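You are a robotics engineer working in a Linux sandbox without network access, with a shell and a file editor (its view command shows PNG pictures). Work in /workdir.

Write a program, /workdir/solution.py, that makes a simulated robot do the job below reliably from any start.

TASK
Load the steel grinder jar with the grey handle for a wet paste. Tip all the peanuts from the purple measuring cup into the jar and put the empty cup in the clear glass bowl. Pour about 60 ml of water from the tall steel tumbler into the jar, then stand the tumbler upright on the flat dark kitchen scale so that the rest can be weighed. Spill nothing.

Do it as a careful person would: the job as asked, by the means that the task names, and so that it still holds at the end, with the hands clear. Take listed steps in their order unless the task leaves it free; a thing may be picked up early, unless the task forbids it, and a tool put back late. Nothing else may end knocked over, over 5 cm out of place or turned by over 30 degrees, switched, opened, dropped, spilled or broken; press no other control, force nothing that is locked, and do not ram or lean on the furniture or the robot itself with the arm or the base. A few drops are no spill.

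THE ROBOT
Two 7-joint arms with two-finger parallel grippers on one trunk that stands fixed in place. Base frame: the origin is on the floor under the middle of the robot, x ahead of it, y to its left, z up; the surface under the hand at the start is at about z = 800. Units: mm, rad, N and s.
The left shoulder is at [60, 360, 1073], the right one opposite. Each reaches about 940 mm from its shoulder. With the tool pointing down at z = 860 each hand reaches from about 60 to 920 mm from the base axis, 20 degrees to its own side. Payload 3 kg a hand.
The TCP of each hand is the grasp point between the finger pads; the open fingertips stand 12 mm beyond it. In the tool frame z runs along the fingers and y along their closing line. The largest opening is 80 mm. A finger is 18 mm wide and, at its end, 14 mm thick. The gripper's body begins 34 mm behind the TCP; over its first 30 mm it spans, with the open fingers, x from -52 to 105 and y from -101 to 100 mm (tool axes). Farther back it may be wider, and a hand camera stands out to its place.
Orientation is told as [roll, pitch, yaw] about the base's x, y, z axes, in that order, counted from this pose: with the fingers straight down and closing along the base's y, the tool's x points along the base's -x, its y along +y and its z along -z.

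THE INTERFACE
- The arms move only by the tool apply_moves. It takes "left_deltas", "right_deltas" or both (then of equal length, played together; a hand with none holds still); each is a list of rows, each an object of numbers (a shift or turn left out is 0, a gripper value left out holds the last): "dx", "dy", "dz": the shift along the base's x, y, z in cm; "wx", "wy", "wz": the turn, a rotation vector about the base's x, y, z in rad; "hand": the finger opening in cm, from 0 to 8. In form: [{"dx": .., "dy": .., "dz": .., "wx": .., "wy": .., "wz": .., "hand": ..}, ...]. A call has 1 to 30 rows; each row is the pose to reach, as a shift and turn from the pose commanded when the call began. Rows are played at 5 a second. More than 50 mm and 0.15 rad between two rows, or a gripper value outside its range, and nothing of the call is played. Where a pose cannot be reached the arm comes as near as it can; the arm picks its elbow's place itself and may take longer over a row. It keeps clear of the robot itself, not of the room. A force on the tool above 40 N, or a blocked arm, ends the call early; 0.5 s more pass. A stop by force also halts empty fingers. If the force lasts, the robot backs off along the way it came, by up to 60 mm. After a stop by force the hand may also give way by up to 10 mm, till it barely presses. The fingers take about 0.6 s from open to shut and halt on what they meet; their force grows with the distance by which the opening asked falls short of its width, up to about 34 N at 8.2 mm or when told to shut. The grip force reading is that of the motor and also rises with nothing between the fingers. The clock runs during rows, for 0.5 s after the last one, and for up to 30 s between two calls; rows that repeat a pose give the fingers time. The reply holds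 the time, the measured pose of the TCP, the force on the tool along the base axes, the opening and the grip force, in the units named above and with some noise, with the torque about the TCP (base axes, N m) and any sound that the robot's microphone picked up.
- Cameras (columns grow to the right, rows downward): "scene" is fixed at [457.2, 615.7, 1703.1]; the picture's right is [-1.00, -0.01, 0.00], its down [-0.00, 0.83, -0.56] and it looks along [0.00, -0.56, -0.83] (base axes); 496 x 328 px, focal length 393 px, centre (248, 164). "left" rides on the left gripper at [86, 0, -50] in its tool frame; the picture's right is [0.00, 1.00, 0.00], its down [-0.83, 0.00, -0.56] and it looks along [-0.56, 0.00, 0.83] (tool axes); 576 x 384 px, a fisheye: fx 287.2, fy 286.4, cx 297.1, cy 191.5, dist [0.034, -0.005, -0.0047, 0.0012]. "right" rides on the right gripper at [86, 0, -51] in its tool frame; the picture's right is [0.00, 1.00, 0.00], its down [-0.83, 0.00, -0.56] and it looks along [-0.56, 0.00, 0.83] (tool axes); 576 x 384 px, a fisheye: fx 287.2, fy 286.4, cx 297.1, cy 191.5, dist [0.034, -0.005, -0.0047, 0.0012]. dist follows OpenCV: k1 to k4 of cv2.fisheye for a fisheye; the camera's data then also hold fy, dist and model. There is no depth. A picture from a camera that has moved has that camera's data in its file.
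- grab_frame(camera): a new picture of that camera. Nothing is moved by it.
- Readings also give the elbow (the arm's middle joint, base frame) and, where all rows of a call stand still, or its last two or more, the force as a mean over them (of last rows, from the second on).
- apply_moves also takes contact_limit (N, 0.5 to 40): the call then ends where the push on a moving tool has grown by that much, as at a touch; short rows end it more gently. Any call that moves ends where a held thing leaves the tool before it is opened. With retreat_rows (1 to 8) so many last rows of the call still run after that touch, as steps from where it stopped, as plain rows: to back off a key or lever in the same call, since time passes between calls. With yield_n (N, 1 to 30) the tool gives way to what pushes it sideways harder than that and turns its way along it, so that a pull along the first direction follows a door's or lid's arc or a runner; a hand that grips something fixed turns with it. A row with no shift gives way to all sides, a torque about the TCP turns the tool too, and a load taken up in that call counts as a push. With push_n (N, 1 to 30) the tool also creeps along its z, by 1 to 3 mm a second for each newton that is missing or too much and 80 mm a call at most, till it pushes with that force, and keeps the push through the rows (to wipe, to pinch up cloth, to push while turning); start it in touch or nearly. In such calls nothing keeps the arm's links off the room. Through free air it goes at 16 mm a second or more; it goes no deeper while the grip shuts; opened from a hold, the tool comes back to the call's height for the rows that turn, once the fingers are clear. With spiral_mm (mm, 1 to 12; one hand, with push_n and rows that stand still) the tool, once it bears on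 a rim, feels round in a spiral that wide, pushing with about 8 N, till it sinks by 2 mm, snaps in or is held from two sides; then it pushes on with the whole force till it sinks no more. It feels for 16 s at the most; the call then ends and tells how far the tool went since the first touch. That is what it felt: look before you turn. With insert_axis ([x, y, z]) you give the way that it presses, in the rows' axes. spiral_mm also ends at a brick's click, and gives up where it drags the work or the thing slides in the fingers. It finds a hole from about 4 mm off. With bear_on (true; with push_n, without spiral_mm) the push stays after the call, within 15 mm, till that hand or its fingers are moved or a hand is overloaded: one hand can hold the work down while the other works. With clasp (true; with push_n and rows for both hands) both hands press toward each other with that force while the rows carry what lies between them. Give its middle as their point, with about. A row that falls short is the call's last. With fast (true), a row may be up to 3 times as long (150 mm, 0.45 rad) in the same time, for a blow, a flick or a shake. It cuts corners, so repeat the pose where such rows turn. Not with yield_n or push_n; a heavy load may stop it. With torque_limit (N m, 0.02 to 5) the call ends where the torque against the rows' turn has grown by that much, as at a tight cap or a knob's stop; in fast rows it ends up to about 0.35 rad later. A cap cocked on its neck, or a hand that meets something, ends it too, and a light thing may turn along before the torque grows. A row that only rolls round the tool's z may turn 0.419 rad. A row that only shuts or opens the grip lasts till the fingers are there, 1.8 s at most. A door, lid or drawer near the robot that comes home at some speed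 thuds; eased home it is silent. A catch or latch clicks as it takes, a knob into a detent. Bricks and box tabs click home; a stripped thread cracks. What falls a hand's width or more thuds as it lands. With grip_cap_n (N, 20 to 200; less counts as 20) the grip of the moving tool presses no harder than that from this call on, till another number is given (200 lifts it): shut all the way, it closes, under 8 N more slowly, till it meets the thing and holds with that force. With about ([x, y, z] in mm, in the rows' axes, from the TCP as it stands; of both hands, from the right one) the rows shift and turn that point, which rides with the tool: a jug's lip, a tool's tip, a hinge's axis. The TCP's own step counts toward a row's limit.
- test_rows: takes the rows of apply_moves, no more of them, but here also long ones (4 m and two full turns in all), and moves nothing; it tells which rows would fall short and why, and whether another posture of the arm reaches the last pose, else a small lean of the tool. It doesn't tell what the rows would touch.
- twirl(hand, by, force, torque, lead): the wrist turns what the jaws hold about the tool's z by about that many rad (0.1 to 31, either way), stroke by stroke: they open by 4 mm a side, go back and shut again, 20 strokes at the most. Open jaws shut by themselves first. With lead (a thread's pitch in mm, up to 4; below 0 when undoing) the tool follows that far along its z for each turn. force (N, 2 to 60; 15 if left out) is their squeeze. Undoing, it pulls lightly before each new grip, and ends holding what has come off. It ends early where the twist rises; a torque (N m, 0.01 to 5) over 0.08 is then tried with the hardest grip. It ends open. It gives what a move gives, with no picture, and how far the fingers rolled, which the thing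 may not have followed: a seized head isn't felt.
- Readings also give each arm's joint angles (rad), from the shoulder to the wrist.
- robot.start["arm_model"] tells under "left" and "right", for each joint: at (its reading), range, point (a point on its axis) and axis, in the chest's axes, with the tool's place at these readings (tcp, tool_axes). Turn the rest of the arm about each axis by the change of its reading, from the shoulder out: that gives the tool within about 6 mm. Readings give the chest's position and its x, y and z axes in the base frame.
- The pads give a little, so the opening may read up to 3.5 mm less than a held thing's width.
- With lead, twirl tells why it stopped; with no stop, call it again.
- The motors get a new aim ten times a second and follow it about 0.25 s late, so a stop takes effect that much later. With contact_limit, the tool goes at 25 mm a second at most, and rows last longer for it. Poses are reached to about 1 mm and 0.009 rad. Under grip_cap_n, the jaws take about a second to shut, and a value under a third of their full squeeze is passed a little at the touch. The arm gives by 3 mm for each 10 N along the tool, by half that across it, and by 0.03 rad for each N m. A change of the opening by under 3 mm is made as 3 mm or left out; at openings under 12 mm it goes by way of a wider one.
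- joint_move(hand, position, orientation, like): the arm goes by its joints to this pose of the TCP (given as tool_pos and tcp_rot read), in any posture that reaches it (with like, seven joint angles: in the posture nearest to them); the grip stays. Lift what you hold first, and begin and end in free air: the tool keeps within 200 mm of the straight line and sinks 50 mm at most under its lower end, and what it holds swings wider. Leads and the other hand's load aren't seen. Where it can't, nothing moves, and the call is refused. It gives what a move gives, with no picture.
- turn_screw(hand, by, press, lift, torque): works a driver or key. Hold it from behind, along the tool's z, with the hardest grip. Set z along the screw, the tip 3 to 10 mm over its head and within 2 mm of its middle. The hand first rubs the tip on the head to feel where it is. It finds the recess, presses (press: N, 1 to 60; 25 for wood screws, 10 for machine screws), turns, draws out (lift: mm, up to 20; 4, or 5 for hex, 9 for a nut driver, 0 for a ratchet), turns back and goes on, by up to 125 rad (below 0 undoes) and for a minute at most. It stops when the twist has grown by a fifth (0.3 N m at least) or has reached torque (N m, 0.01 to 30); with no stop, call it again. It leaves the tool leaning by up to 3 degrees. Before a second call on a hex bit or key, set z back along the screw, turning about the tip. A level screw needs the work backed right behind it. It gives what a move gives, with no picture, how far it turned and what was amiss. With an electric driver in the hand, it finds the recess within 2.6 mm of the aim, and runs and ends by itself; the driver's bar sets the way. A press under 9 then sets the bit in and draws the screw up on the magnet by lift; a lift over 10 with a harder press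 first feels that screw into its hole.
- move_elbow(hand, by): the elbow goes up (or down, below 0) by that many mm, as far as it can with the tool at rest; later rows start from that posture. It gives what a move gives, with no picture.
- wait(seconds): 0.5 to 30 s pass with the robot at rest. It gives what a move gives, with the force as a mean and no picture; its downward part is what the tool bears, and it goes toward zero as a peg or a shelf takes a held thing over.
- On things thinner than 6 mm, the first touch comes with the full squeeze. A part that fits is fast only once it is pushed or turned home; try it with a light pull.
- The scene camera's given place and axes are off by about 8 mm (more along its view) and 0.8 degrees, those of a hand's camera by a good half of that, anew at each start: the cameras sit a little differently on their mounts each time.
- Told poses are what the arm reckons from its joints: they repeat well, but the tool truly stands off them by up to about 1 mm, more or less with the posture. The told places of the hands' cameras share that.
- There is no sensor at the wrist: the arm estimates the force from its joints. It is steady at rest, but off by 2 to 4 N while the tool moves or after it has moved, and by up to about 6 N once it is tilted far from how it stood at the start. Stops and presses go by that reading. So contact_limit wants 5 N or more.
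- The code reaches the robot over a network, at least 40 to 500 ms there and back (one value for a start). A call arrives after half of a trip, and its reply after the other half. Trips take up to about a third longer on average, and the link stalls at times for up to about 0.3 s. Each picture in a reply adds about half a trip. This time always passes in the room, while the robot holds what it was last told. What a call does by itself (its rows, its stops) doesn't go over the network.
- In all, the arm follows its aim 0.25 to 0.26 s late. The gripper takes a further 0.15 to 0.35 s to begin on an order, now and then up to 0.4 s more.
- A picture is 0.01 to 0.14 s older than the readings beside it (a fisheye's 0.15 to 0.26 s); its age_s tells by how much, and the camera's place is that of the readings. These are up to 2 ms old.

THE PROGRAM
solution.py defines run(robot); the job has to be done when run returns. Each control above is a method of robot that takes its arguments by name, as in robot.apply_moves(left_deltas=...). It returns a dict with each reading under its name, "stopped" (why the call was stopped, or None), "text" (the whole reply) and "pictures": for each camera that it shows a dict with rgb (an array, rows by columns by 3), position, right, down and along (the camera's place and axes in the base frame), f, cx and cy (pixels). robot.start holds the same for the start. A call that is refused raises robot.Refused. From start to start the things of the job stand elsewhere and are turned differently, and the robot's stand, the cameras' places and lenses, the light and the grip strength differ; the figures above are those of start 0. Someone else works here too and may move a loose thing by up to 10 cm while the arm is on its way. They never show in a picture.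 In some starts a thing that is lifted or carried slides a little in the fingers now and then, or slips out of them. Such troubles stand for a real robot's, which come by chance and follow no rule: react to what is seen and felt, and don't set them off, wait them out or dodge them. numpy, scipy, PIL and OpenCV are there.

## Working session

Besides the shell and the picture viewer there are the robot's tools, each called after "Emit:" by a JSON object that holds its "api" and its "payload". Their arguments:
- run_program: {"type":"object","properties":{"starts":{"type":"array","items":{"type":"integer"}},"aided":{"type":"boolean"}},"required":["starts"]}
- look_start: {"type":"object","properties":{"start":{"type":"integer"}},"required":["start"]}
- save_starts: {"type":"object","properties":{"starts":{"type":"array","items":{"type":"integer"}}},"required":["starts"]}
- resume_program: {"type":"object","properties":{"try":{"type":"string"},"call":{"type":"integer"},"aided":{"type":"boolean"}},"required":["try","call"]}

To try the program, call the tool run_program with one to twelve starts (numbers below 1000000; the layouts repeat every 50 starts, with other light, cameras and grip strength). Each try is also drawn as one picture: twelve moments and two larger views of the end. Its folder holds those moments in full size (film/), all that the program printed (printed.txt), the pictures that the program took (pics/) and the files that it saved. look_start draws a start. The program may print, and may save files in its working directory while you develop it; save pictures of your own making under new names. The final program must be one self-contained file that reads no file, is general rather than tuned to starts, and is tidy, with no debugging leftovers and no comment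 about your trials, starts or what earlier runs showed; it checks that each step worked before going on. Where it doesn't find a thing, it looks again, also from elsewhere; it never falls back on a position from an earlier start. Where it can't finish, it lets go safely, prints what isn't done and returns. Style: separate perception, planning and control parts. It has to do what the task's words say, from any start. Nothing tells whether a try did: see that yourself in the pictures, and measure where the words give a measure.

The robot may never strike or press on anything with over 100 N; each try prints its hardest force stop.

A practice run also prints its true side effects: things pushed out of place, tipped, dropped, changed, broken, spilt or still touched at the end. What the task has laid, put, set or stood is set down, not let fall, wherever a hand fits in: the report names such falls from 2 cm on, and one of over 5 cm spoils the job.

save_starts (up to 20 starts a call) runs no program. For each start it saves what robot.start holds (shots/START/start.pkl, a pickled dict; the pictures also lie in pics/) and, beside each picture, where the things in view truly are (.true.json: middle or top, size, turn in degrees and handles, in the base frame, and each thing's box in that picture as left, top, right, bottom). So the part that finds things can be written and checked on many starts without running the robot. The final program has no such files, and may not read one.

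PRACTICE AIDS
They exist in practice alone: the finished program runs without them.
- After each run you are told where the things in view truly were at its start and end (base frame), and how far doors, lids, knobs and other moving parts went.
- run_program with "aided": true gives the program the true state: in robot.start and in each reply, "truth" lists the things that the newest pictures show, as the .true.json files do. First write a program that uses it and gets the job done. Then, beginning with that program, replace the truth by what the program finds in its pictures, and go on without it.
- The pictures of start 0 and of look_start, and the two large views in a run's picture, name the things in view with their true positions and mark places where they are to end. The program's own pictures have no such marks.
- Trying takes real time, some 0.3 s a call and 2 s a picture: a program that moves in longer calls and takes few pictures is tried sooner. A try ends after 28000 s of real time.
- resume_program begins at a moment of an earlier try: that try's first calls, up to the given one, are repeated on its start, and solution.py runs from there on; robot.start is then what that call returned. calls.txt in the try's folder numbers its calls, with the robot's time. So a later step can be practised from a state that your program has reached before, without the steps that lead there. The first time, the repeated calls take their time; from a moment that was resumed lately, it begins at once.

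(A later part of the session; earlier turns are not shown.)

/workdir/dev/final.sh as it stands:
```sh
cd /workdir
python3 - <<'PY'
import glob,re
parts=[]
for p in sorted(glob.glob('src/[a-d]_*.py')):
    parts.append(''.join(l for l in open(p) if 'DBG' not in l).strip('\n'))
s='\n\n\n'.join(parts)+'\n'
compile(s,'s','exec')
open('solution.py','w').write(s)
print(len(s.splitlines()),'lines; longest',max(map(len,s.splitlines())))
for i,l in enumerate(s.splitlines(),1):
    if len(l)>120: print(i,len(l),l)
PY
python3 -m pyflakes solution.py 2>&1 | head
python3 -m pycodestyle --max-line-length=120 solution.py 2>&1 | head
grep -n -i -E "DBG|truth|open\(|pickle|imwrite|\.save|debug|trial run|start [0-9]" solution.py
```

```bash
cd /workdir; cat src/c*.py
```

```text
# ======================================================================================
# Planning
# ======================================================================================

CARRY_HEIGHT = TABLE + 140.0  # of a vessel's foot: above everything that it passes over
JUMP_HEIGHT = TABLE + 310.0  # the least height of the tool for moves by the joints
DISH_TOP = TABLE + 60.0  # the arm stays over dishes that take no part in the job,
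APPLIANCE_TOP = TABLE + 195.0  # and over the appliances at the back of the counter
GOAL = {"cup": "bowl", "tumbler": "scale"}
# For each tilt in degrees, the lip's place beyond the jar's middle and over its rim. Peanuts are
# let out low so that nothing jumps; water runs back under the lip, so that reaches far in.
LIP_PATH = {
    "cup": [(0, 0, 49), (30, 6, 35), (60, 10, -20), (70, 6, -21), (100, 4, -15), (110, 4, -10), (120, 4, 0)],
    "tumbler": [(0, 0, 109), (20, 0, 103), (40, 0, 84), (50, 0, 61), (60, 0, 44), (70, 0, 31), (80, 0, 20)]}
FULL_TILT = {name: path[-1][0] * DEG for name, path in LIP_PATH.items()}
STAGES = np.linspace(0, 1, 13)  # the shares of the full tilt at which a pour is planned
FLOWING = slice(6, 11)  # the stages in which most comes out
SWINGS = {"cup": np.array([(0, 0), (-100, -30), (100, 30), (-100, -45), (100, 45)]) * DEG,  # each with its roll
          "tumbler": np.array([(0, 0), (-100, -30), (100, 30)]) * DEG}
SWING_TILT = {"cup": 50 * DEG, "tumbler": 35 * DEG}
ROCKING = np.tile([7, 14, 21, 21, 14, 7, 0, 0, 0], 3) * DEG  # back from the full tilt, to free the last peanuts
SHAKING = np.r_[np.tile([40, 0], 4), 0]  # up and down at the full tilt, for those that stick even so
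LAG = 14.0  # the water that is still about to flow when a pour is cut off
YAWS = np.arange(0, 360, 15) * DEG
REGRASP_COST = 3.0
USELESS = 100.0
STRETCHED = 0.47  # elbow angle of the straight arm


class Chain:
    """Kinematics of one arm, for many postures at once."""

    def __init__(self, model, chest):
        self.reference = np.array(model["at"])
        self.low, self.high = np.array(model["range"]).T
        self.points = apply(chest, np.array(model["point"]))
        axes = np.array(model["axis"]) @ chest[:3, :3].T
        self.axes = axes / np.linalg.norm(axes, axis=1, keepdims=True)
        self.skew = np.array([np.cross(np.eye(3), axis) for axis in self.axes])
        tool_turn = Rotation.from_matrix(np.array(model["tool_axes"]).T).as_rotvec()
        self.tool = chest @ twist(np.r_[model["tcp"], tool_turn])
        self.shoulder = self.points[0]
        self.side = np.sign(self.shoulder[1])
        self.rest_pose = shift(270, 670 * self.side, TABLE + 420) @ turn_z(np.pi + 0.95 * self.side) @ leaning(0)
        self.rest = self.solve(self.rest_pose[None])[0][0]
        self.roomy_spot = np.array([500.0, 150 * self.side])
        self.missed = []  # tool poses that the arm has fallen short of

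    def forward(self, q):
        """Tool poses, and points on and directions of the joint axes."""
        angle = (q - self.reference)[..., None, None]
        turns = np.eye(3) + np.sin(angle) * self.skew + (1 - np.cos(angle)) * (self.skew @ self.skew)
        links = np.tile(np.eye(4), (len(q), 7, 1, 1))
        links[..., :3, :3] = turns
        links[..., :3, 3] = self.points - np.einsum("njab,jb->nja", turns, self.points)
        for j in range(1, 7):
            links[:, j] = links[:, j - 1] @ links[:, j]
        points = np.einsum("njab,jb->nja", links[..., :3, :3], self.points) + links[..., :3, 3]
        axes = np.einsum("njab,jb->nja", links[..., :3, :3], self.axes)
        return links[:, 6] @ self.tool, points, axes

    def step(self, q, goals):
        """The least change of the joints toward the goals, as the robot itself makes it."""
        tool, points, axes = self.forward(q)
        turn = Rotation.from_matrix(goals[:, :3, :3] @ tool[:, :3, :3].transpose(0, 2, 1)).as_rotvec()
        error = np.hstack([(goals[:, :3, 3] - tool[:, :3, 3]) / 1000, turn])
        columns = np.concatenate([np.cross(axes, tool[:, None, :3, 3] - points) / 1000, axes], 2)
        normal = columns.transpose(0, 2, 1) @ columns + 5e-5 * np.eye(6)
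        change = (columns @ np.linalg.solve(normal, error[..., None]))[..., 0]
        change /= np.maximum(1, np.abs(change).max(1, keepdims=True) / 0.5)
        return q + change, np.linalg.norm(error * [1000, 1000, 1000, 200, 200, 200], axis=1)

    def wrist_turn(self, poses):
        """About where the last joint stands when the tool has the heading of these poses."""
        reach = poses[..., :2, 3] - self.shoulder[:2]
        turn = self.side * (heading(poses) - np.arctan2(reach[..., 1], reach[..., 0]))
        middle = (self.low[6] + self.high[6]) / 2
        return middle + wrap(turn - middle)

    def solve(self, goals, swing=0.0):
        """Postures with the elbow up, and swung aside, that reach the goals, and their misses."""
        reach = goals[:, :2, 3] - self.shoulder[:2]
        q = np.tile([0.0, 0.3, 0.0, 1.9, 0.0, 1.0, 0.0], (len(goals), 1))
        q[:, 0] = -self.side * np.arctan2(reach[:, 1], reach[:, 0]) - swing
        q[:, 2] = swing
        q[:, 6] = self.wrist_turn(goals)
        for _ in range(16):
            q, miss = self.step(np.clip(q, self.low, self.high), goals)
        return q, miss

    def aloft(self, pose):
        """A tool pose raised to where the hand can swing freely, and drawn in if it is far out."""
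        rise = max(JUMP_HEIGHT - pose[2, 3], 0)
        out = pose[:2, 3] - self.shoulder[:2]
        reach = np.linalg.norm(out)
        return shift(*(-out / reach * np.clip(reach - 600, 0, rise / 2)), rise) @ pose

    def spheres(self, q):
        """Centres and radii of spheres that cover the hand's two ends, the wrist, the forearm and the elbow."""
        tool, points, axes = self.forward(q)
        tcp, along = tool[:, :3, 3], tool[:, :3, 2]
        elbow, wrist, across = points[:, 3], points[:, 5], axes[:, 5]
        centres = [tcp - 80 * (along + tool[:, :3, 1]), tcp - 80 * (along - tool[:, :3, 1]),
                   tcp - 135 * along, tcp - 185 * along, tcp - 235 * along, wrist,
                   wrist + 70 * across, wrist - 70 * across,
                   0.7 * wrist + 0.3 * elbow, 0.35 * wrist + 0.65 * elbow, elbow]
        return np.stack(centres, 1), np.array([35.0, 35, 50, 52, 52, 62, 52, 52, 75, 70, 95])


def shortfall(value, least, ample):
    """A cost that is 0 from `ample` on, rises to 1 at `least`, and is infinite below that."""
    return np.where(value < least, np.inf, np.clip((ample - value) / (ample - least), 0, 1) ** 2)


def cylinder_gap(points, centre, radius, top):
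    out = np.linalg.norm(points[..., :2] - centre, axis=-1) - radius
    up = points[..., 2] - top
    return np.hypot(np.maximum(out, 0), np.maximum(up, 0)) + np.minimum(np.maximum(out, up), 0)


def surface_points(things, without):
    return np.vstack([apply(pose, SURFACE[name]) for name, pose in things.items()
                      if name not in without])


def least_gap(poses, points, gap_of, within):
    """For each pose the least gap between the points and a shape that rides on the pose."""
    flat = poses.reshape(-1, 4, 4)
    near = cdist(flat[:, :3, 3], points) < within
    columns = np.c_[points, np.ones(len(points))].T.astype(np.float32)
    rows = np.linalg.inv(flat).astype(np.float32).swapaxes(0, 1)[:3]
    gaps = np.full(near.shape, 60.0, np.float32)
    gaps[near] = gap_of(np.array([(row @ columns)[near] for row in rows]))
    return gaps.min(1).reshape(poses.shape[:-2])


def hand_bottom(tools, opening):
    return apply(tools, box_corners(hand_boxes(opening)))[..., 2].min(-1)


def hand_gap(tools, opening, points):
    boxes = hand_boxes(opening).astype(np.float32)

    def gap_of(local):
        return np.sqrt(np.min([((local - np.clip(local, low, high)) ** 2).sum(0)
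                               for low, high in boxes[..., None]], 0))

    return np.minimum(least_gap(tools, points, gap_of, 190), 2 * (hand_bottom(tools, opening) - TABLE) - 10)


def vessel_gap(name, poses, points):
    radius, height = RIM[name]

    def gap_of(local):
        wall = np.interp(local[2], (0, height), (FOOT[name], radius))
        out = np.maximum(np.hypot(local[0], local[1]) - wall, 0)
        return np.hypot(out, local[2] - np.clip(local[2], 0, height))

    return least_gap(poses, points, gap_of, height + 70)


def raised(poses, height=CARRY_HEIGHT):
    """A vessel upright at a height, over where these poses have it."""
    return shift(poses[..., 0, 3], poses[..., 1, 3], height) @ turn_z(heading(poses))


def straight(starts, ends, count):
    """Poses from start to end (the start left out) that keep the end's orientation."""
    share = np.linspace(0, 1, count + 1)[1:, None]
    path = np.repeat(ends[..., None, :, :], count, -3)
    path[..., :3, 3] += (1 - share) * (starts - ends)[..., None, :3, 3]
    return path


def timed_rows(poses, step, turn):
    """The rows of as many calls as a path needs; each call starts and ends gently."""
    spans = [max(np.linalg.norm(move) / step, np.linalg.norm(angle) / turn, 1e-6)
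             for move, angle in map(difference, poses, poses[1:])]
    marks = np.r_[0, np.cumsum(spans)]
    calls = int(np.ceil(marks[-1] / 27))
    count = int(np.ceil(marks[-1] / calls)) + 2
    speed = np.minimum(np.minimum(np.arange(1, count + 1), np.arange(count, 0, -1)), 3)
    for call in range(calls):
        places = np.interp((call + np.cumsum(speed) / speed.sum()) * marks[-1] / calls, marks, range(len(poses)))
        firsts = np.minimum(places.astype(int), len(spans) - 1)
        yield [blend(poses[k], poses[k + 1], place - k) for k, place in zip(firsts, places)]


def survey_poses(side, ahead, aside):
    """Tool poses that show one half of the table from different sides and heights."""
    return [shift(x + ahead, side * (y + aside), TABLE + z) @ turn_z(side * yaw * DEG) @ leaning(lean * DEG)
            for x, y, z, yaw, lean in [(650, 170, 320, 250, 28), (520, 270, 340, 180, 24), (520, 130, 170, 95, 34)]]


def differ(name, a, b, by):
    """Whether two poses of a thing lie more than so many mm apart, in any way that matters."""
    marks = np.array({"cup": [(28, 0, 35), (-50, 0, 31)], "tumbler": [(0, 0, 0), (0, 0, 94)],
                      "jar": [(0, 0, 0), (60, 0, 0)]}.get(name, [(0, 0, 0)]), float)
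    return np.linalg.norm(apply(a, marks) - apply(b, marks), axis=1).max() > by


def tilt_that_keeps(volume):
    tilts = np.arange(88, 4, -1) * DEG
    return np.interp(volume, [water_kept(tilt) for tilt in tilts], tilts)


def water_stroke(start, end):
    """The tilts, row by row, of one pour that is cut off before the stream thins to a dribble."""
    count = int(np.clip((end - start) / (1.2 * DEG), 4, 21))
    return np.r_[np.linspace(start, end, count + 1)[1:], [end] * 4, end - np.array([3, 8, 13, 17, 19]) * DEG]


def pour_poses(name, jar, way, tilts):
    """Poses of a vessel that is tilted with its lip over the jar.

    A way holds the direction of the pour, the place of the lip on the rim, a swing round the jar
    and a roll of the hand, and extra height for each stage. The swing and the roll keep the
    wrist near the robot; both have faded when the contents begin to flow.
    """
    radius, height = RIM[name]
    direction, lip, swing, roll = np.moveaxis(way[..., :4], -1, 0)[..., None]
    extra = way[..., 4:] @ [np.interp(tilts / FULL_TILT[name], STAGES, unit) for unit in np.eye(len(STAGES))]
    direction = direction - swing * np.clip(1 - tilts / SWING_TILT[name], 0, 1)
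    lip = lip + roll * np.clip((SWING_TILT[name] + np.abs(roll) / 1.5 - 10 * DEG - tilts) / (25 * DEG), 0, 1)
    marks, ahead, over_rim = np.transpose(LIP_PATH[name])
    ahead, over_rim = np.interp(tilts / DEG, marks, ahead), np.interp(tilts / DEG, marks, over_rim)
    return (shift(jar[0, 3], jar[1, 3], TABLE + RIM["jar"][1] + 2 + over_rim + extra)
            @ turn_z(direction) @ shift(ahead) @ turn_y(tilts) @ shift(-radius, 0, -height) @ turn_z(-lip))


@dataclass(eq=False)
class Grip:
    pose: np.ndarray  # of the tool, in the vessel's frame
    width: float  # of the vessel between the pads
    cost: float = 0.0
    pours: bool = True  # the others only serve to set the vessel down in a handier way

    @property
    def opening(self):
        return min(self.width + 23, OPEN)


@dataclass
class Options:
    """Alternatives for one step: the vessel's path from carrying height on, and a cost."""
    paths: np.ndarray
    costs: np.ndarray
    ways: np.ndarray

    def best(self, count=None, costs=None):
        costs = self.costs if costs is None else costs
        keep = np.argsort(costs)[:np.isfinite(costs).sum()][:count]
        return Options(self.paths[keep], self.costs[keep], self.ways[keep])


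@dataclass
class Route:
    """How a held vessel is brought to a step, and the step itself."""
    cost: float
    transit: np.ndarray
    path: np.ndarray
    way: np.ndarray
    posture: np.ndarray  # at the end of the transit


@dataclass
class Pick:
    cost: float
    side: str
    vessel: np.ndarray
    grip: Grip
    posture: np.ndarray  # with the hand at carrying height over the vessel


def cup_grip(lean, yaw, pours):
    """The cup is taken by its body, which gives the pads more hold than its thin handle."""
    pose = shift(z=33 if pours else 30) @ turn_z(yaw * DEG) @ leaning(lean * DEG)
    return Grip(pose, 57.0, abs(np.sin(yaw * DEG)), pours)


def wall_grip(lean, place, facing):
    """With one finger inside, the cup can be lifted out of a tight corner."""
    pose = turn_z(place * DEG) @ shift(27.5, 0, 36.5) @ turn_z(facing * DEG) @ leaning(lean * DEG)
    return Grip(pose, 4.0, 3.0, False)


GRIPS = {
    "cup": [cup_grip(lean, yaw, True) for lean, yaw in product((36, 28), (0, -20, 20))]
    + [cup_grip(lean, yaw, False) for lean, yaw in product((18, 0), (0, -25, 25, 180, 155, 205))]
    + [wall_grip(*angles) for angles in product((36, 10), (-100, -70, -40, 40, 70, 100), (-90, 90))],
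    "tumbler": [Grip(shift(z=81) @ leaning(34 * DEG), 70.0)]}


def pour_options(name, grip, things):
    lips = np.arange(-60, 61, 20) * DEG
    between_fingers = np.cos(lips - heading(grip.pose @ leaning(0))) > np.cos(65 * DEG)
    ways = np.array([(direction, lip, *swing, *np.zeros(len(STAGES)))
                     for direction, lip, swing in product(YAWS, lips[between_fingers], SWINGS[name])])
    tilts = STAGES * FULL_TILT[name]
    points = surface_points(things, [name, "scale"])

    def gap(poses):
        tools = poses @ grip.pose
        return np.min([vessel_gap(name, poses, points) + 1, hand_gap(tools, grip.width, points),
                       hand_bottom(tools, grip.width) - TABLE - 20], 0)

    lowest, extra = pour_poses(name, things["jar"], ways, tilts), ways[:, 4:]
    tight = np.ones(extra.shape, bool)
    while tight.any() and extra.max() < 60:
        tight[tight] = gap(shift(z=extra[tight]) @ lowest[tight]) < 7.5
        extra[tight] += 2.5
    ways = ways[~tight.any(1)]
    between = pour_poses(name, things["jar"], ways, (tilts[1:] + tilts[:-1]) / 2)
    extra = ways[:, 4:][:, FLOWING].mean(1)
    costs = extra / 4 + (extra / 9) ** 2 + shortfall(gap(between).min(1), 5, 7)
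    costs += (ways[:, 1] / {"cup": 40 * DEG, "tumbler": 20 * DEG}[name]) ** 2
    costs += np.abs(ways[:, 2]) * {"cup": 0.2, "tumbler": 1.0}[name] + 1.5 * (np.abs(ways[:, 3]) > 40 * DEG)
    poses = pour_poses(name, things["jar"], ways, tilts)
    return Options(np.concatenate([raised(poses[:, :1]), poses], 1), costs, ways).best()


def set_down_options(grip, ends, costs, points):
    """Options that lower a vessel straight down to one of the given poses, clear of the points."""
    tops = raised(ends)
    above = shift(z=CARRY_HEIGHT - ends[:, 2, 3]) @ ends
    halfway = np.array([blend(top, end, 0.5) for top, end in zip(tops, above)]).reshape(-1, 4, 4)
    paths = np.concatenate([np.stack([tops, halfway, above], 1), straight(above, ends, 5)], 1)
    gaps = hand_gap(paths[:, -3:] @ grip.pose, grip.opening, points).min(1)
    return Options(paths, costs + 1.5 * shortfall(gaps, 4, 16), ends).best()


def goal_options(name, grip, things):
    """The tumbler stands on the pan, the cup on the bowl's floor.

    The hand is wider than the bowl; rolled a little and off the middle, one end of it dips in.
    """
    if name == "tumbler":
        ends = things["scale"] @ shift(PAN_OFFSET, 0, SCALE_HEIGHT) @ turn_z(YAWS)
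        costs = np.zeros(len(ends))
    else:
        yaw, side, lean = lattice(YAWS, (-1, 1), (0, 12, 24)).T
        lowest = np.interp(lean, (0, 12, 24), (45, 50, 60))
        tools = (things["bowl"] @ turn_z(yaw) @ shift(lean, 25 * side, lowest)
                 @ turn_x(10 * DEG * side) @ leaning(lean * DEG))
        ends = tools @ np.linalg.inv(grip.pose)
        over_floor = apply(ends, ring(FOOT["cup"], 0, 24))[..., 2].min(1) - TABLE - BOWL_FLOOR
        ends[:, 2, 3] -= np.minimum(over_floor, 0)
        costs = (np.maximum(over_floor, 0) / 10) ** 2 + 4 * (1 - ends[:, 2, 2])
    return set_down_options(grip, ends, costs, surface_points(things, [name, GOAL[name]]))


def at_goal(name, things):
    return np.linalg.norm((things[name] - things[GOAL[name]])[:2, 3]) < 60


def table_places(name, things, home):
    """Poses, turned any way, that are clear of the other things about where the vessel first stood."""
    if name == "tumbler":
        return things[name] @ turn_z(YAWS)
    places = np.concatenate([home @ shift(-back) @ turn_z(YAWS) @ shift(ahead)
                             for back, ahead in ((0, 0), (34, 34), (50, 0))])
    own = apply(places, SURFACE[name])
    others = surface_points(things, [name])
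    gaps = np.linalg.norm(own[:, :, None, :2] - others[:, :2], axis=-1).min((1, 2))
    toward_edge = places[:, 0, 3] < min(home[0, 3] - 1, TABLE_FRONT)
    return np.concatenate([[things[name]], places[(gaps >= 15) & ~toward_edge]])


def price(pick, costs):
    """Of a pick with its steps; for a later step that is too awkward the vessel can be taken anew."""
    return pick.cost + costs[0] + sum(min(cost, REGRASP_COST + 1) for cost in costs[1:])


class Planner:
    """Weighs whole motions by playing them on the arm model, among things that stand still."""

    def __init__(self, chains, things, homes):
        self.chains, self.things, self.homes = chains, dict(things), things | homes
        self.resting = {side: chain.spheres(chain.rest[None]) for side, chain in chains.items()}
        self.options = cache(lambda step, name, grip: step(name, grip, self.things))
        self.shortlist = cache(self.shortlist)

    def arm_gap(self, side, q):
        """The least gap between the arm's links and the room or the rest of the robot."""
        centres, radii = self.chains[side].spheres(q)
        from_jar = centres[..., :2] - self.things["jar"][:2, 3]
        outside = np.stack([35 - from_jar[..., 0], 180 - np.abs(from_jar[..., 1]),
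                            centres[..., 2] - APPLIANCE_TOP])
        gaps = np.minimum(centres[..., 2] - DISH_TOP, np.linalg.norm(np.maximum(outside, 0), axis=0))
        for name, pose in self.things.items():
            for x, radius, height in FOOTPRINT[name]:
                middle = pose[:2, 3] + x * pose[:2, 0]
                gaps = np.minimum(gaps, cylinder_gap(centres, middle, radius, TABLE + height))
        gaps[:, :2] = np.inf  # among the things, the hand is weighed by its true shape
        for other, chain in self.chains.items():
            column = cylinder_gap(centres, chain.shoulder[:2], 110 if other == side else 135, chain.shoulder[2] + 60)
            gaps[:, :8] = np.minimum(gaps, column)[:, :8]
            if other != side:
                others, sizes = self.resting[other]
                apart = np.linalg.norm(centres[:, :, None] - others[:, None], axis=-1) - sizes - 45
                gaps = np.minimum(gaps, apart.min(2))
        return (gaps - radii).min(1)

    def play(self, side, q, tools, slack=1.0):
        """Follow a tool path from each posture; gives the last postures and the costs."""
        chain = self.chains[side]
        q = np.array(np.broadcast_to(q, (len(tools), 7)))
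        worst, travel = np.zeros(len(q)), np.zeros(len(q))
        for goals in tools.swapaxes(0, 1):
            live = np.flatnonzero(np.isfinite(worst))
            if not len(live):
                break
            new = q[live]
            for _ in range(3):
                new, miss = chain.step(new, goals[live])
            jump = np.abs(new - q[live])
            margin = np.minimum(new - chain.low, chain.high - new).min(1)
            cost = (shortfall(-miss, -3, -2) + shortfall(-jump[:, :6].max(1), -0.6, -0.25)
                    + 2 * shortfall(margin, 0.02 + 0.08 * slack, 0.35)
                    + 2 * shortfall(new[:, 3] - STRETCHED, 0.1 + 0.2 * slack, 0.75)
                    + 2 * shortfall(self.arm_gap(side, new), 8 * slack, 50)
                    + sum(4.0 * (pose_gap(goals[live], pose) < 70) for pose in chain.missed))
            worst[live] = np.maximum(worst[live], cost)
            travel[live] += np.linalg.norm(jump, axis=1)
            q[live] = new
        return q, worst + 0.1 * travel

    def fresh_starts(self, side, tools):
        """The best posture from which to follow each tool path, and the cost of doing so."""
        swings = np.repeat([0.0, 0.6, -0.6], len(tools))
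        paths = np.concatenate([tools] * 3)
        postures, miss = self.chains[side].solve(paths[:, 0], swings)
        costs = np.where(miss < 1, 0.2 * np.abs(swings), np.inf)
        costs[miss < 1] += self.play(side, postures[miss < 1], paths[miss < 1], 0.5)[1]
        best = costs.reshape(3, -1).argmin(0) * len(tools) + np.arange(len(tools))
        return postures[best], costs[best]

    def shortlist(self, side, step, name, grip):
        """The options of a step that suit an arm best, and what the best costs at the least."""
        options = self.options(step, name, grip)
        if not len(options.costs):
            return options, np.inf
        costs = options.costs + self.fresh_starts(side, options.paths @ grip.pose)[1]
        return options.best(30, costs), costs.min()

    def transits(self, side, q, start, ends, grip, detour):
        """Upright carries; with a detour the vessel is turned at an easy distance from the shoulder."""
        chain = self.chains[side]
        here, there = start[:2, 3] - chain.shoulder[:2], ends[:, :2, 3] - chain.shoulder[:2]
        sweep = wrap(np.arctan2(there[:, 1], there[:, 0]) - np.arctan2(here[1], here[0]))
        expected = sweep + chain.side * (chain.wrist_turn(ends @ grip.pose) - q[6])
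        turn = expected + wrap(heading(ends) - heading(start) - expected)
        share = np.linspace(0, 1, 21)[1:]
        middle = (here + there) / 2
        if detour:
            middle *= 540 / np.linalg.norm(middle, axis=1, keepdims=True)
        knots = (0, 0.25, 0.75, 1) if detour else (0, 0.5, 0.5, 1)
        weights = [np.interp(share, knots, w)[:, None] for w in ((1, 0, 0, 0), (0, 1, 1, 0), (0, 0, 0, 1))]
        place = (chain.shoulder[:2] + weights[0] * here + weights[1] * middle[:, None]
                 + weights[2] * there[:, None])
        turned = np.interp(share, knots, (0, 0.05, 0.95, 1)) if detour else share
        lean = np.linalg.inv(raised(start)) @ start
        righting = np.array([blend(lean, np.eye(4), min(4 * done, 1)) for done in share])
        return (shift(place[..., 0], place[..., 1], CARRY_HEIGHT)
                @ turn_z(heading(start) + turn[:, None] * turned) @ righting)

    def route(self, side, q, start, grip, options, slack=1.0):
        """The best route to one of the options for a vessel at carrying height, if there is one."""
        if not len(options.costs):
            return None
        transits = np.concatenate([self.transits(side, q, start, options.paths[:, 0], grip, detour)
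                                   for detour in (False, True)])
        which = np.tile(np.arange(len(options.costs)), 2)
        postures, costs = self.play(side, q, transits @ grip.pose, slack)
        costs += options.costs[which] + np.repeat([0, 0.2], len(options.costs))
        live = np.isfinite(costs)
        costs[live] += self.play(side, postures[live], options.paths[which[live], 1:] @ grip.pose, slack)[1]
        k = costs.argmin()
        if not np.isfinite(costs[k]):
            return None
        return Route(costs[k], transits[k], options.paths[which[k]], options.ways[which[k]], postures[k])

    def picks(self, name, places, grips):
        """The feasible ways to pick a vessel up from any of these places."""
        descents = np.concatenate([raised(places)[:, None], straight(raised(places), places, 5)], 1)
        points = surface_points(self.things, [name])
        found = []
        for grip in grips:
            tools = descents @ grip.pose
            costs = grip.cost + 3 * shortfall(hand_gap(tools[:, 2:], grip.opening, points).min(1), 4, 20)
            clear = np.flatnonzero(np.isfinite(costs))
            for side in self.chains if len(clear) else ():
                found += [Pick(costs[k] + cost, side, places[k], grip, posture)
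                          for k, posture, cost in zip(clear, *self.fresh_starts(side, tools[clear]))
                          if np.isfinite(cost)]
        return sorted(found, key=lambda pick: pick.cost)

    def pouring_picks(self, name, places, steps):
        """The picks that may do for the steps, the most promising first."""
        def estimate(pick):
            return price(pick, [self.shortlist(pick.side, step, name, pick.grip)[1] for step in steps])

        picks = self.picks(name, places, [grip for grip in GRIPS[name] if grip.pours])
        return sorted((pick for pick in picks if np.isfinite(estimate(pick))), key=estimate)

    def rehearse(self, name, pick, steps):
        """What a pick and the steps after it cost when they are played one after the other."""
        q, start, costs = pick.posture, raised(pick.vessel), []
        for step in steps:
            route = self.route(pick.side, q, start, pick.grip, self.shortlist(pick.side, step, name, pick.grip)[0])
            costs.append(route.cost if route else np.inf)
            if not route:
                break
            q, start = route.posture, route.path[0]
        return price(pick, costs)

    def regrasp_places(self, name, steps):
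        """Places on the table, and what the steps cost from each; a place that is of no use costs much."""
        places = table_places(name, self.things, self.homes[name])
        costs, tries = np.full(len(places), USELESS), np.zeros(len(places))
        for pick in self.pouring_picks(name, places, steps) if name == "cup" else ():
            k = pose_gap(places, pick.vessel).argmin()
            if costs[k] == USELESS and tries[k] < 2:
                costs[k] = min(self.rehearse(name, pick, steps), USELESS)
                tries[k] += 1
        return places, costs

    def best_pick(self, name, steps):
        """How to take a vessel for the steps that are left, and whether only to turn it first."""
        place = self.things[name] @ turn_z(YAWS if name == "tumbler" else YAWS[:1])
        rehearsed = ((self.rehearse(name, pick, steps), pick, False) for pick in self.pouring_picks(name, place, steps))
        choices = list(islice((choice for choice in rehearsed if choice[0] < USELESS), 6))
        if name == "cup" and all(cost > REGRASP_COST + 3 for cost, _, _ in choices):
            places = self.regrasp_places(name, steps)
            for pick in self.picks(name, place, GRIPS[name])[:10]:
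                options = set_down_options(pick.grip, *places, surface_points(self.things, [name]))
                route = self.route(pick.side, pick.posture, raised(pick.vessel), pick.grip, options)
                if route and route.cost < USELESS:
                    choices.append((REGRASP_COST + pick.cost + route.cost, pick, True))
        return min(choices, key=lambda choice: choice[0], default=(np.inf, None, False))[1:]

    def viewpoints(self, side, q, tool):
        """Tool poses above and around this one that the arm can reach with the tool as it is turned."""
        level = shift(*tool[:3, 3]) @ turn_z(heading(tool))
        offsets = [(60, 0, 110), (150, 0, 70), (0, 120, 70), (0, -120, 70), (-100, 0, 70), (0, 0, 60)]
        poses = level @ shift(*np.transpose(offsets)) @ np.linalg.inv(level) @ tool
        return poses[np.isfinite(self.play(side, q, straight(tool, poses, 6), 0.0)[1])]
```

```bash
cd /workdir; cat src/d*.py
```

```text
# ======================================================================================
# Control
# ======================================================================================

# Paces, in mm and rad a row
BRISK, STEADY, LIFT, SLOW, CREEP = (42, 0.13), (24, 0.1), (15, 0.08), (9, 0.05), (2, 0.02)
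MOST_TIPS = 8
LOOSE = 7.0  # a vessel that has slid so far between the pads is taken anew before it is tilted
TASKS = {"cup": ["tipping the peanuts into the jar", "putting the cup in the bowl"],
         "tumbler": ["pouring the water into the jar", "standing the tumbler on the scale"]}


class Setback(Exception):
    """A step did not go as planned; the job goes on from what is then seen and felt."""


class Missing(Setback):
    """A thing has to be sought on the whole table."""


class OutOfReach(Setback):
    """The arm has come as near to a pose as it can."""


class Failure(Exception):
    """The job cannot be finished."""


class Arm:
    """One arm with its gripper, its camera and its latest readings."""

    def __init__(self, robot, side, chain):
        self.robot, self.side, self.chain = robot, side, chain
        self.mount, self.white = np.zeros(6), None
        self.read(robot.start)
        self.aim = self.pose

    def read(self, reply):
        turn = Rotation.from_euler("xyz", reply[f"{self.side}_tcp_rot"]).as_rotvec()
        self.pose = twist(np.r_[reply[f"{self.side}_tool_pos"], turn]) @ TOOL_DOWN
        self.joints = np.array(reply[f"{self.side}_joint angles"])
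        self.width = reply[f"{self.side}_width"]

    def play(self, poses, opening=None, **limits):
        """Play one call; tells whether it ran to its end."""
        rows = []
        for pose in poses:
            move, turn = difference(self.aim, pose)
            rows.append(dict(zip(("dx", "dy", "dz", "wx", "wy", "wz"), np.r_[move / 10, turn].tolist())))
            if opening is not None:
                rows[-1]["hand"] = float(opening) / 10
        reply = self.robot.apply_moves(**{f"{self.side}_deltas": rows}, **limits)
        self.read(reply)
        move, turn = difference(self.pose, poses[-1])
        arrived = np.linalg.norm(move) < 6 and np.linalg.norm(turn) < 0.05
        self.aim = poses[-1] if arrived and not reply["stopped"] else self.pose
        if not arrived and not reply["stopped"]:
            self.chain.missed.append(poses[-1])
            raise OutOfReach(f"the {self.side} arm fell short of its aim")
        return not reply["stopped"]

    def move(self, poses, pace, opening=None):
        for rows in timed_rows([self.aim, *poses], *pace):
            if not self.play(rows, opening):
                raise Setback(f"the {self.side} arm was stopped")

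    def feel(self, pose, pace, limit):
        """Move toward a pose until something is touched; tells whether that happened."""
        return not all(self.play(rows, contact_limit=limit) for rows in timed_rows([self.aim, pose], *pace))

    def set_opening(self, opening):
        self.play([self.aim] * 2, opening)

    def rise(self, height, pace):
        if self.aim[2, 3] < height - 1:
            self.move([shift(z=height - self.aim[2, 3]) @ self.aim], pace)

    def go_aloft(self):
        """Rise to where the hand can swing freely; if the robot is in its own way, go aside first."""
        self.rise(CARRY_HEIGHT, STEADY)
        for share in (0, 0.3, 0.5, 1):
            aside = shift(*(share * (self.chain.roomy_spot - self.aim[:2, 3]))) @ self.aim
            if self.aim[2, 3] < JUMP_HEIGHT - 10:
                with suppress(OutOfReach):
                    self.move([aside, self.chain.aloft(aside)], BRISK)
        if self.aim[2, 3] < JUMP_HEIGHT - 70:
            raise OutOfReach(f"the {self.side} hand cannot rise")

    def jump(self, posture):
        """Go by the joints to a posture, at a height at which the hand can swing freely."""
        low = self.chain.forward(posture[None])[0][0]
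        high = self.chain.aloft(low)
        for pose in straight(low, high, 12):
            posture = self.chain.step(posture[None], pose[None])[0][0]
        if np.abs(posture - self.joints).max() < 0.02:
            return
        self.go_aloft()
        orientation = Rotation.from_matrix((high @ TOOL_DOWN)[:3, :3]).as_euler("xyz")
        self.read(self.robot.joint_move(hand=self.side, position=high[:3, 3].tolist(),
                                        orientation=orientation.tolist(), like=posture.tolist()))
        self.aim = self.pose
        if distance(self.pose, high) > 10:
            raise Setback(f"the {self.side} arm did not reach its posture")

    def take_posture(self, posture):
        """Bring the empty hand to a posture and open it; a jump that is refused is made in two."""
        try:
            self.jump(posture)
        except self.robot.Refused:
            self.jump((self.joints + posture) / 2)
            self.jump(posture)
        goal = self.chain.forward(posture[None])[0][0]
        if distance(self.aim, goal) > 5 or self.width < OPEN - 4:
            self.move([goal], BRISK, OPEN)

    def pause(self, seconds):
        self.read(self.robot.wait(seconds=seconds))

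    def look(self):
        self.pause(0.7)
        picture = self.robot.grab_frame(camera=self.side)["pictures"][self.side]
        view = View(picture, self.pose, self.width, self.mount, self.white)
        self.white = view.white
        return view


class Job:
    """The steps of the job, with what is known of the things and of the vessel in the hand."""

    def __init__(self, robot):
        chest = shift(*robot.start["chest position"])
        chest[:3, :3] = np.transpose(robot.start["chest axes"])
        self.chains = {side: Chain(robot.start["arm_model"][side], chest) for side in ("right", "left")}
        self.arms = {side: Arm(robot, side, chain) for side, chain in self.chains.items()}
        self.arm = self.arms["left"]  # the one at work; the other rests aside
        self.calibrated = set()
        self.things = {}
        self.homes = {}  # where each vessel stood when it was first picked up
        self.steps = {name: [pour_options, goal_options] for name in ("cup", "tumbler")}
        self.name = "cup"  # the vessel whose turn it is
        self.grip = self.first_grip = None  # as it is now, and as it was made
        self.trail = []  # the tool's poses at carrying height since the vessel was picked up
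        self.way_in = []  # its poses in the motion under way
        self.tips, self.peanuts_left = 0, False
        self.first_volume = None

    @property
    def vessel(self):
        return self.arm.aim @ np.linalg.inv(self.grip.pose)

    def planner(self):
        return Planner(self.chains, self.things, self.homes)

    def carry(self, poses, pace):
        self.arm.move(list(np.array(poses) @ self.grip.pose), pace)

    def travel(self, transit, path):
        """Carry the vessel to the start of a path, and keep note of the way back."""
        self.way_in = [self.arm.aim, *(transit @ self.grip.pose)]
        self.carry(transit, STEADY)
        self.trail += self.way_in
        self.way_in = [self.arm.aim, *(shift(z=8) @ path[1:] @ self.grip.pose)]

    def change_to(self, side):
        if self.arm.side != side:
            self.arm.take_posture(self.arm.chain.rest)
            self.arm = self.arms[side]

    # ---- looking

    def survey(self):
        """Look over the table with both empty hands, from other places if something is missing."""
        wanted = [name for name in SURFACE if self.steps.get(name) != []]
        views, found = [], {}
        for offset in ((0, 0), (30, -110), (-70, 110)):
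            for side, arm in self.arms.items():
                self.change_to(side)
                first, *others = survey_poses(arm.chain.side, *offset)
                arm.take_posture(arm.chain.solve(first[None])[0][0])
                own = [arm.look()]
                for pose in others:
                    arm.move([pose], BRISK)
                    own.append(arm.look())
                mount = arm.mount if side in self.calibrated else calibrate(own, arm.mount)
                if mount is not None:
                    arm.mount = mount
                    self.calibrated.add(side)
                    views += own
            if len(self.calibrated) == len(self.arms):
                found.update({name: locate(name, views) for name in wanted if found.get(name) is None})
                if all(pose is not None for pose in found.values()):
                    self.things = found
                    return
        raise Failure("did not find the " + ", ".join(name for name in wanted if found.get(name) is None))

    def beside_vessel(self, view):
        return view.without(self.name, self.vessel) if self.grip else view

    def seek(self, name):
        """Look for a thing from several places around the hand; tells whether it was found."""
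        home, views, pose = self.arm.aim, [], None
        for viewpoint in self.planner().viewpoints(self.arm.side, self.arm.joints, home):
            self.arm.move([viewpoint], STEADY)
            views.append(self.beside_vessel(self.arm.look()))
            self.arm.move([home], STEADY)
            pose = locate(name, views, self.things[name])
            if pose is not None:
                self.things[name] = pose
                break
        return pose is not None

    def take_stock(self, target):
        """From carrying height, see whether the things and the held vessel are still as planned."""
        view = self.arm.look()
        before = dict(self.things)
        slid = self.grip and self.check_hold(view)
        view = self.beside_vessel(view)
        for name in before:
            if self.grip and name == self.name:
                continue
            pose, gone = confirm(name, view, before[name])
            if name == target and pose is not None:
                self.things[name] = pose
            elif (gone or name == target) and not self.seek(name) and name == target:
                raise Missing(f"the {name} is not where it was")
        changed = [name for name in before if differ(name, before[name], self.things[name], 14)]
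        if changed or slid:
            raise Setback(f"the {changed[0]} has been moved" if changed else f"the {self.name} has slid")

    def check_hold(self, view):
        """Take note of how the vessel sits in the fingers; tells whether it has slid far."""
        if not self.holding():
            raise Setback("the fingers are empty")
        if not self.grip.pours:
            return False
        expected = view.tool @ np.linalg.inv(self.grip.pose)
        pose = held_pose(self.name, view, expected)
        if pose is None:
            raise Setback(f"the {self.name} does not show in the fingers")
        was_firm = self.firm()
        if differ(self.name, expected, pose, 4):
            self.grip = replace(self.grip, pose=np.linalg.inv(pose) @ view.tool)
        return differ(self.name, expected, pose, 8) or was_firm and not self.firm()

    def firm(self):
        return distance(self.grip.pose, self.first_grip.pose) < LOOSE

    def holding(self):
        return self.grip is not None and self.arm.width > 2

    # ---- picking up and setting down

    def pick_up(self):
        name = self.name
        pick, only_to_turn = self.planner().best_pick(name, self.steps[name])
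        if pick is None:
            raise Failure(f"found no safe way to handle the {name}")
        self.change_to(pick.side)
        arm, grip = self.arm, pick.grip
        arm.take_posture(pick.posture)
        self.take_stock(name)

        def grasp():
            place = self.things[name]
            return standing(*place[:2, 3], heading(place if name == "cup" else pick.vessel)) @ grip.pose

        def aim_anew():
            pose = confirm(name, arm.look().with_fingers(), self.things[name])[0]
            if pose is None:
                raise Setback(f"the {name} is no longer under the hand")
            self.things[name] = pose

        arm.move([shift(z=58) @ grasp()], STEADY)
        aim_anew()
        arm.move([shift(z=42) @ grasp()], SLOW, grip.opening)
        if arm.feel(grasp(), (5, 0.02), 9):
            raise Setback(f"the hand met something on its way down to the {name}")
        arm.set_opening(0)
        if abs(arm.width - grip.width) > 6:
            arm.set_opening(grip.opening)
            raise Setback(f"the fingers did not close on the {name}")
        self.homes.setdefault(name, self.things[name])
        self.grip = self.first_grip = replace(grip, pours=not only_to_turn)
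        self.trail = [raised(self.vessel) @ grip.pose]
        self.way_in = self.trail[:]
        arm.move(self.way_in, LIFT)
        self.check_hold(arm.look())

    def set_down(self, path, beyond=5.0):
        """Lower the vessel along a path, and so far beyond it, until it touches, and let go."""
        end = path[-1]
        self.carry([*path[:3], shift(z=45) @ end], STEADY)
        if self.check_hold(self.arm.look()):
            raise Setback(f"the {self.name} has slid")
        self.carry([shift(z=12) @ end], SLOW)
        for _ in range(3):
            touched = self.arm.feel(shift(z=-beyond) @ end @ self.grip.pose, CREEP, 5)
            if self.vessel[2, 3] < end[2, 3] + 5:
                break
        if beyond and not touched:
            raise Setback(f"nothing was felt under the {self.name}")
        self.things[self.name] = standing(*end[:2, 3], heading(end))
        self.let_go()

    def let_go(self):
        self.arm.set_opening(min(self.grip.width + 13, OPEN))
        self.grip = None
        self.arm.rise(self.arm.aim[2, 3] + 100, LIFT)

    def put_back(self, planner):
        """Stand the vessel on the table again, if possible turned so that it can be taken in a better way."""
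        options = set_down_options(self.grip, *planner.regrasp_places(self.name, self.steps[self.name]),
                                   surface_points(self.things, [self.name]))
        route = planner.route(self.arm.side, self.arm.joints, self.vessel, self.grip, options, 0.3)
        transit, path = (route.transit, route.path) if route else self.way_home()
        self.travel(transit, path)
        self.take_stock(None)
        self.set_down(path)

    def way_home(self):
        """The carries since the vessel was picked up, backward, and its path down to the table."""
        transit = np.array(self.trail[::-1]) @ np.linalg.inv(self.grip.pose)
        return transit, raised(transit[-1], np.array([CARRY_HEIGHT] * 3 + [TABLE]))

    def put_away(self, route):
        goal = GOAL[self.name]
        planned = self.things[goal]
        self.take_stock(goal)
        path = shift(*difference(planned, self.things[goal])[0]) @ route.path
        self.set_down(path, 5.0 if goal == "scale" else 0.0)
        for _ in range(3):
            view = self.arm.look()
            if cup_shows_in(view, self.things[goal]) if goal == "bowl" else tumbler_shows_at(view, path[-1]):
                return
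            self.arm.rise(self.arm.aim[2, 3] + 25, LIFT)
        raise Missing(f"the {self.name} does not show in its place")

    # ---- pouring

    def tilt(self, way, start, end, pace):
        tilts = np.linspace(start, end, 2 + int(abs(end - start) / (4 * DEG)))
        self.carry(pour_poses(self.name, self.things["jar"], way, tilts), pace)

    def stroke(self, way, tilts, lifts=0.0):
        """Go through these tilts, one to a row."""
        if not self.arm.play(shift(z=lifts) @ pour_poses(self.name, self.things["jar"], way, tilts) @ self.grip.pose):
            raise Setback("the pour was stopped")

    def check_before_flow(self):
        view = self.arm.look()
        if self.check_hold(view):
            raise Setback(f"the {self.name} has slid")
        if confirm("jar", self.beside_vessel(view), self.things["jar"])[1]:
            raise Setback("the jar is no longer under the lip")

    def pour_peanuts(self, way):
        safe, full = SWING_TILT["cup"], FULL_TILT["cup"]
        self.tilt(way, 0, safe, LIFT)
        self.check_before_flow()
        self.tilt(way, safe, full, SLOW)
        self.stroke(way, full - ROCKING)
        if self.tips:
            self.stroke(way, np.full(len(SHAKING), full), SHAKING)
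        self.tilt(way, full, 0, STEADY)
        view = self.arm.look()
        self.check_hold(view)
        self.tips += 1
        self.peanuts_left = peanuts_show(view, self.vessel)
        if self.peanuts_left and self.tips < MOST_TIPS:
            raise Setback("not all of the peanuts have come out")

    def water_left(self):
        for _ in range(3):
            view = self.arm.look()
            measured = measure_water(view, self.vessel)
            if measured:
                self.grip = replace(self.grip, pose=np.linalg.inv(measured[0]) @ view.tool)
                return measured[1]
            self.arm.rise(self.arm.aim[2, 3] + 12, SLOW)
        raise Setback("the water's level does not show")

    def pour_water(self, way):
        """Tilt to where the tumbler holds just what is to stay in it, measure, and top up."""
        volume = self.water_left()
        if self.first_volume is None:
            self.first_volume = volume
        rest = max(self.first_volume - DOSE, water_kept(FULL_TILT["tumbler"]) + 1)
        end = min(tilt_that_keeps(rest - LAG), FULL_TILT["tumbler"])
        for _ in range(4):
            if volume < rest + 6:
                break
            safe = max(tilt_that_keeps(volume) - 7 * DEG, 0)
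            self.tilt(way, 0, safe, (12, 4 * DEG))
            self.check_before_flow()
            tilts = water_stroke(safe, end)
            self.stroke(way, tilts)
            self.tilt(way, tilts[-1], 0, (12, 4 * DEG))
            volume = self.water_left()
            end = min(end + tilt_that_keeps(rest) - tilt_that_keeps(volume - LAG / 2), FULL_TILT["tumbler"])
        print(f"Poured {self.first_volume - volume:.0f} ml of water.")
        if self.first_volume - volume < DOSE - 10:
            raise Failure("too little water came out")

    # ---- the whole job

    def advance(self):
        """Do the next thing that the vessel needs."""
        steps = self.steps[self.name]
        if not self.things:
            return self.survey()
        if not self.grip and steps == [goal_options] and at_goal(self.name, self.things):
            del self.things[self.name]
            return steps.pop(0)
        if not self.grip:
            return self.pick_up()
        planner = self.planner()
        fit = self.grip.pours and (self.firm() or steps[0] is goal_options)
        route = fit and planner.route(self.arm.side, self.arm.joints, self.vessel, self.grip,
                                      steps[0](self.name, self.grip, self.things), 0.3)
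        if not route:
            return self.put_back(planner)
        self.travel(route.transit, route.path)
        if steps[0] is goal_options:
            return self.put_away(route)
        self.take_stock("jar")
        (self.pour_peanuts if self.name == "cup" else self.pour_water)(route.way)
        steps.pop(0)
        return self.carry([raised(self.vessel)], STEADY)

    def recover(self, start_afresh):
        """Come back to carrying height; a vessel that is still held goes back the way it came."""
        self.arm.pause(1.0)
        if self.holding():
            reached = pose_gap(np.array(self.way_in), self.arm.pose).argmin()
            try:
                self.arm.move(self.way_in[reached::-1], LIFT)
            except OutOfReach:
                self.carry([raised(self.vessel)], LIFT)
            if start_afresh:
                self.grip = replace(self.grip, pours=False)
                self.put_back(self.planner())
        elif self.grip:
            print(f"The {self.name} has slipped out of the fingers.")
            self.things[self.name] = standing(*self.vessel[:2, 3], heading(self.vessel))
            above, self.grip = raised(self.vessel) @ self.grip.pose, None
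            self.arm.move([above], LIFT)
            self.arm.set_opening(OPEN)
            start_afresh = not self.seek(self.name)
        else:
            self.arm.rise(CARRY_HEIGHT, LIFT)
        if start_afresh:
            self.things = {}

    def work(self):
        setback, in_a_row = None, 0
        for _ in range(50):
            if not self.steps["cup"]:
                self.name = "tumbler"
            if not self.steps[self.name]:
                return
            try:
                if setback:
                    self.recover(isinstance(setback, Missing) or in_a_row % 4 == 0)
                self.advance()
                setback, in_a_row = None, 0
            except (Setback, self.arm.robot.Refused) as error:
                print(f"Trying anew: {error}.")
                setback, in_a_row = error, in_a_row + 1
        raise Failure("too many setbacks")

    def finish(self):
        """Stand whatever is still held where it was picked up, and take the hand clear."""
        if self.holding():
            self.recover(False)
            transit, path = self.way_home()
            self.carry([*transit, shift(z=25) @ path[-1]], LIFT)
            self.arm.feel(shift(z=-10) @ path[-1] @ self.grip.pose, CREEP, 6)
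            self.let_go()
        self.arm.take_posture(self.arm.chain.rest)


def run(robot):
    job = Job(robot)
    try:
        job.work()
    except Failure as error:
        print(f"Stopping: {error}.")
    finally:
        try:
            job.finish()
        except (Setback, robot.Refused) as error:
            print(f"Could not take the hand clear: {error}.")
    undone = [task for name, tasks in TASKS.items() for task in tasks[len(tasks) - len(job.steps[name]):]]
    if job.peanuts_left and TASKS["cup"][0] not in undone:
        undone.insert(0, "tipping out the last peanuts, which stick")
    print("Not done: " + "; ".join(undone) + "." if undone else "The job is done.")
```

```bash
cd /workdir; sh dev/final.sh; cp solution.py dev/solution_clean_v4.py; rm -rf dev/src_v4; cp -r src dev/src_v4; sed -n 92,108p runs/046_start22/calls.txt; cat runs/046_start22/printed.txt | head -20; cat dev/x_debug.py; cat dev/sheet.py
```

```text
1646 lines; longest 120
python3.13: No module named pyflakes
python3.13: No module named pycodestyle
92 261.2 s apply_moves
93 262.6 s wait
94 262.7 s grab_frame
95 264.6 s apply_moves
96 266.8 s apply_moves
97 268.2 s apply_moves
98 270.7 s apply_moves
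99 272.0 s wait
100 272.1 s grab_frame
101 277.1 s apply_moves
102 278.8 s wait
103 283.1 s apply_moves
104 284.7 s wait
105 289.1 s apply_moves
106 290.8 s wait
107 295.3 s apply_moves
108 296.9 s wait
Trying anew: the left arm was stopped.
The cup has slipped out of the fingers.
Trying anew: not all of the peanuts have come out.
Trying anew: the cup has slid.
Trying anew: the left arm fell short of its aim.
Trying anew: the left arm fell short of its aim.
Trying anew: the left arm fell short of its aim.
Trying anew: the left arm fell short of its aim.
Trying anew: the left arm fell short of its aim.
Trying anew: the left arm fell short of its aim.
Trying anew: the left arm fell short of its aim.
Trying anew: the left arm fell short of its aim.
Trying anew: the left arm fell short of its aim.
Trying anew: the left arm fell short of its aim.
Trying anew: the left arm fell short of its aim.
Trying anew: the left arm fell short of its aim.
Trying anew: the left arm fell short of its aim.
Trying anew: the left arm fell short of its aim.
Trying anew: the left arm fell short of its aim.
Trying anew: the left arm fell short of its aim.


# ---------------------------------------------------------------- practice-only recording
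import pickle,sys,time,traceback
np.set_printoptions(precision=2,suppress=True,linewidth=220)
REC=[];TR={};LOG=open('log.txt','w');NOW=[0]
def log(*a): print('%6.1f'%NOW[0],*a,file=LOG,flush=True)
def fmt(x):
    if isinstance(x,np.ndarray) and x.shape==(4,4): return '<%.1f %.1f %.1f yaw %.1f tilt %.1f>'%(*x[:3,3],heading(x)/DEG,np.arccos(np.clip(x[2,2],-1,1))/DEG*(1 if x[2,0]<=0 else -1))
    if isinstance(x,(tuple,list)): return '('+', '.join(map(fmt,x))+')'
    if isinstance(x,(float,np.floating)): return '%.2f'%x
    if isinstance(x,Grip): return 'Grip L%.0f lean%.0f'%(-x.pose[0,3],np.arccos(-x.pose[2,2])/DEG)
    if isinstance(x,Pick): return 'Pick %s %.1f %s %s %s'%(x.side,x.cost,fmt(x.vessel),fmt(x.grip),x.posture)
    if isinstance(x,Route): return 'Route %.1f %s %s'%(x.cost,fmt(x.way if x.way.ndim==2 else np.r_[x.way[:4]/DEG,x.way[10:].mean()]),x.posture)
    return str(x)
def traced(f,n):
    def g(*a,**k):
        top=sys._getframe(1).f_code.co_name not in('rehearse','best_pick','measure_water')
        if top: DBG.clear()
        r=f(*a,**k)
        if top: log(n,[x for x in a if isinstance(x,str)],fmt(r),fmt(DBG),'rel '+fmt(np.linalg.inv(a[2])@r) if n=='held_pose' and r is not None else '')
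        return r
    return g
for n in('locate','confirm','held_pose','measure_water','peanuts_show','cup_shows_in','calibrate'): globals()[n]=traced(globals()[n],n)
for n in('best_pick','route'): setattr(Planner,n,traced(getattr(Planner,n),n))
class Spy:
    def __init__(s,r): s.r=r;s.start=r.start;s.Refused=r.Refused
    def __getattr__(s,n):
        def call(**k):
            rep=getattr(s.r,n)(**k);NOW[0]=rep.get('time_s',NOW[0])
            f=sys._getframe(1);a=f.f_locals.get('self');names=[]
            while f and f.f_code.co_name not in('work','advance','run'): names.append(f.f_code.co_name);f=f.f_back
            if n=='grab_frame':
                TR.update({t['name']:t for t in rep.get('truth',[])})
                REC.append(dict(tag='s' if names[1]=='survey' else names[1],side=a.side,picture=rep['pictures'][a.side],tool=a.pose,width=a.width,truth=dict(TR),mount=a.mount,things=dict(JOB[0].things),grip=JOB[0].grip and JOB[0].grip.pose,name=JOB[0].name))
                log('PIC',len(REC)-1,names[1:],*[(t['centre'],t['yaw'],t['tilt']) for t in rep.get('truth',[]) if JOB[0].name in t['name'].split()])
            elif n!='wait':
                d=a.side
                log(' ','<'.join(x for x in names if x not in('play','move','carry','<genexpr>')),d[0],rep[d+'_tool_pos'],'w',rep[d+'_width'],'g',rep[d+'_gripper_force'],'F',rep[d+'_contact_force'],'q',np.array(rep[d+'_joint angles']),rep['stopped'] or '',*[l[:300] for l in rep['text'].split('\n') if 'reach' in l or 'sound' in l or 'heard' in l])
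            return rep
        return call
JOB=[];_init=Job.__init__
def init(s,r): _init(s,r);JOB.append(s)
Job.__init__=init
_run=run
def run(robot):
    t0=time.time()
    try: _run(Spy(robot))
    finally:
        pickle.dump(REC,open('rec.pkl','wb'));log('real',time.time()-t0)
INS=[]
def inspect(job,raw,scale=False):
    job.change_to('left');a=job.arm
    P=[shift(650,y,TABLE+300)@turn_z(-90*DEG)@leaning(34*DEG) for y in (270,30,-170)]
    a.take_posture(a.chain.solve(P[0][None])[0][0])
    if scale: P.append(shift(*np.maximum(job.things['scale'][:2,3]-[75,0],[330,0]),TABLE+200)@turn_z(-90*DEG)@leaning(34*DEG))
    for p in P:
        a.move([p],BRISK);a.read(raw.wait(seconds=0.7));INS.append(dict(picture=raw.grab_frame(camera='left')['pictures']['left'],tool=a.pose,width=a.width,mount=a.mount))
        pickle.dump(INS,open('ins.pkl','wb'))
_survey=Job.survey
def survey(self):
    _survey(self)
    if not INS: inspect(self,self.arm.robot.r)
Job.survey=survey
_finish=Job.finish
def finish(self):
    _finish(self)
    try: inspect(self,self.arm.robot.r,True);self.arm.take_posture(self.arm.chain.rest)
    except Exception as e: log('inspect failed',e)
Job.finish=finish
"all hand-camera pictures of a try after the survey"
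import sys,glob,cv2,numpy as np,os
d=glob.glob(f'/workdir/runs/{sys.argv[1]}')[0]
fs=[f for f in sorted(glob.glob(d+'/pics/*.png')) if not os.path.basename(f).startswith('000')][6:]
if len(sys.argv)>2: fs=[f for f in fs if os.path.basename(f)[:3] in sys.argv[2:]]
n=4 if len(fs)>9 else 3 if len(fs)>4 else 2
w=1600//n if n>2 else 760;h=w*2//3
ims=[]
for f in fs:
    im=cv2.resize(cv2.imread(f),(w,h),interpolation=cv2.INTER_AREA if w<576 else cv2.INTER_CUBIC);cv2.putText(im,os.path.basename(f)[:-4],(2,14),0,.5,(0,255,255),1);ims.append(im)
while len(ims)%n: ims.append(ims[0]*0)
cv2.imwrite('/tmp/m1.png',np.vstack([np.hstack(ims[i:i+n]) for i in range(0,len(ims),n)]))
```

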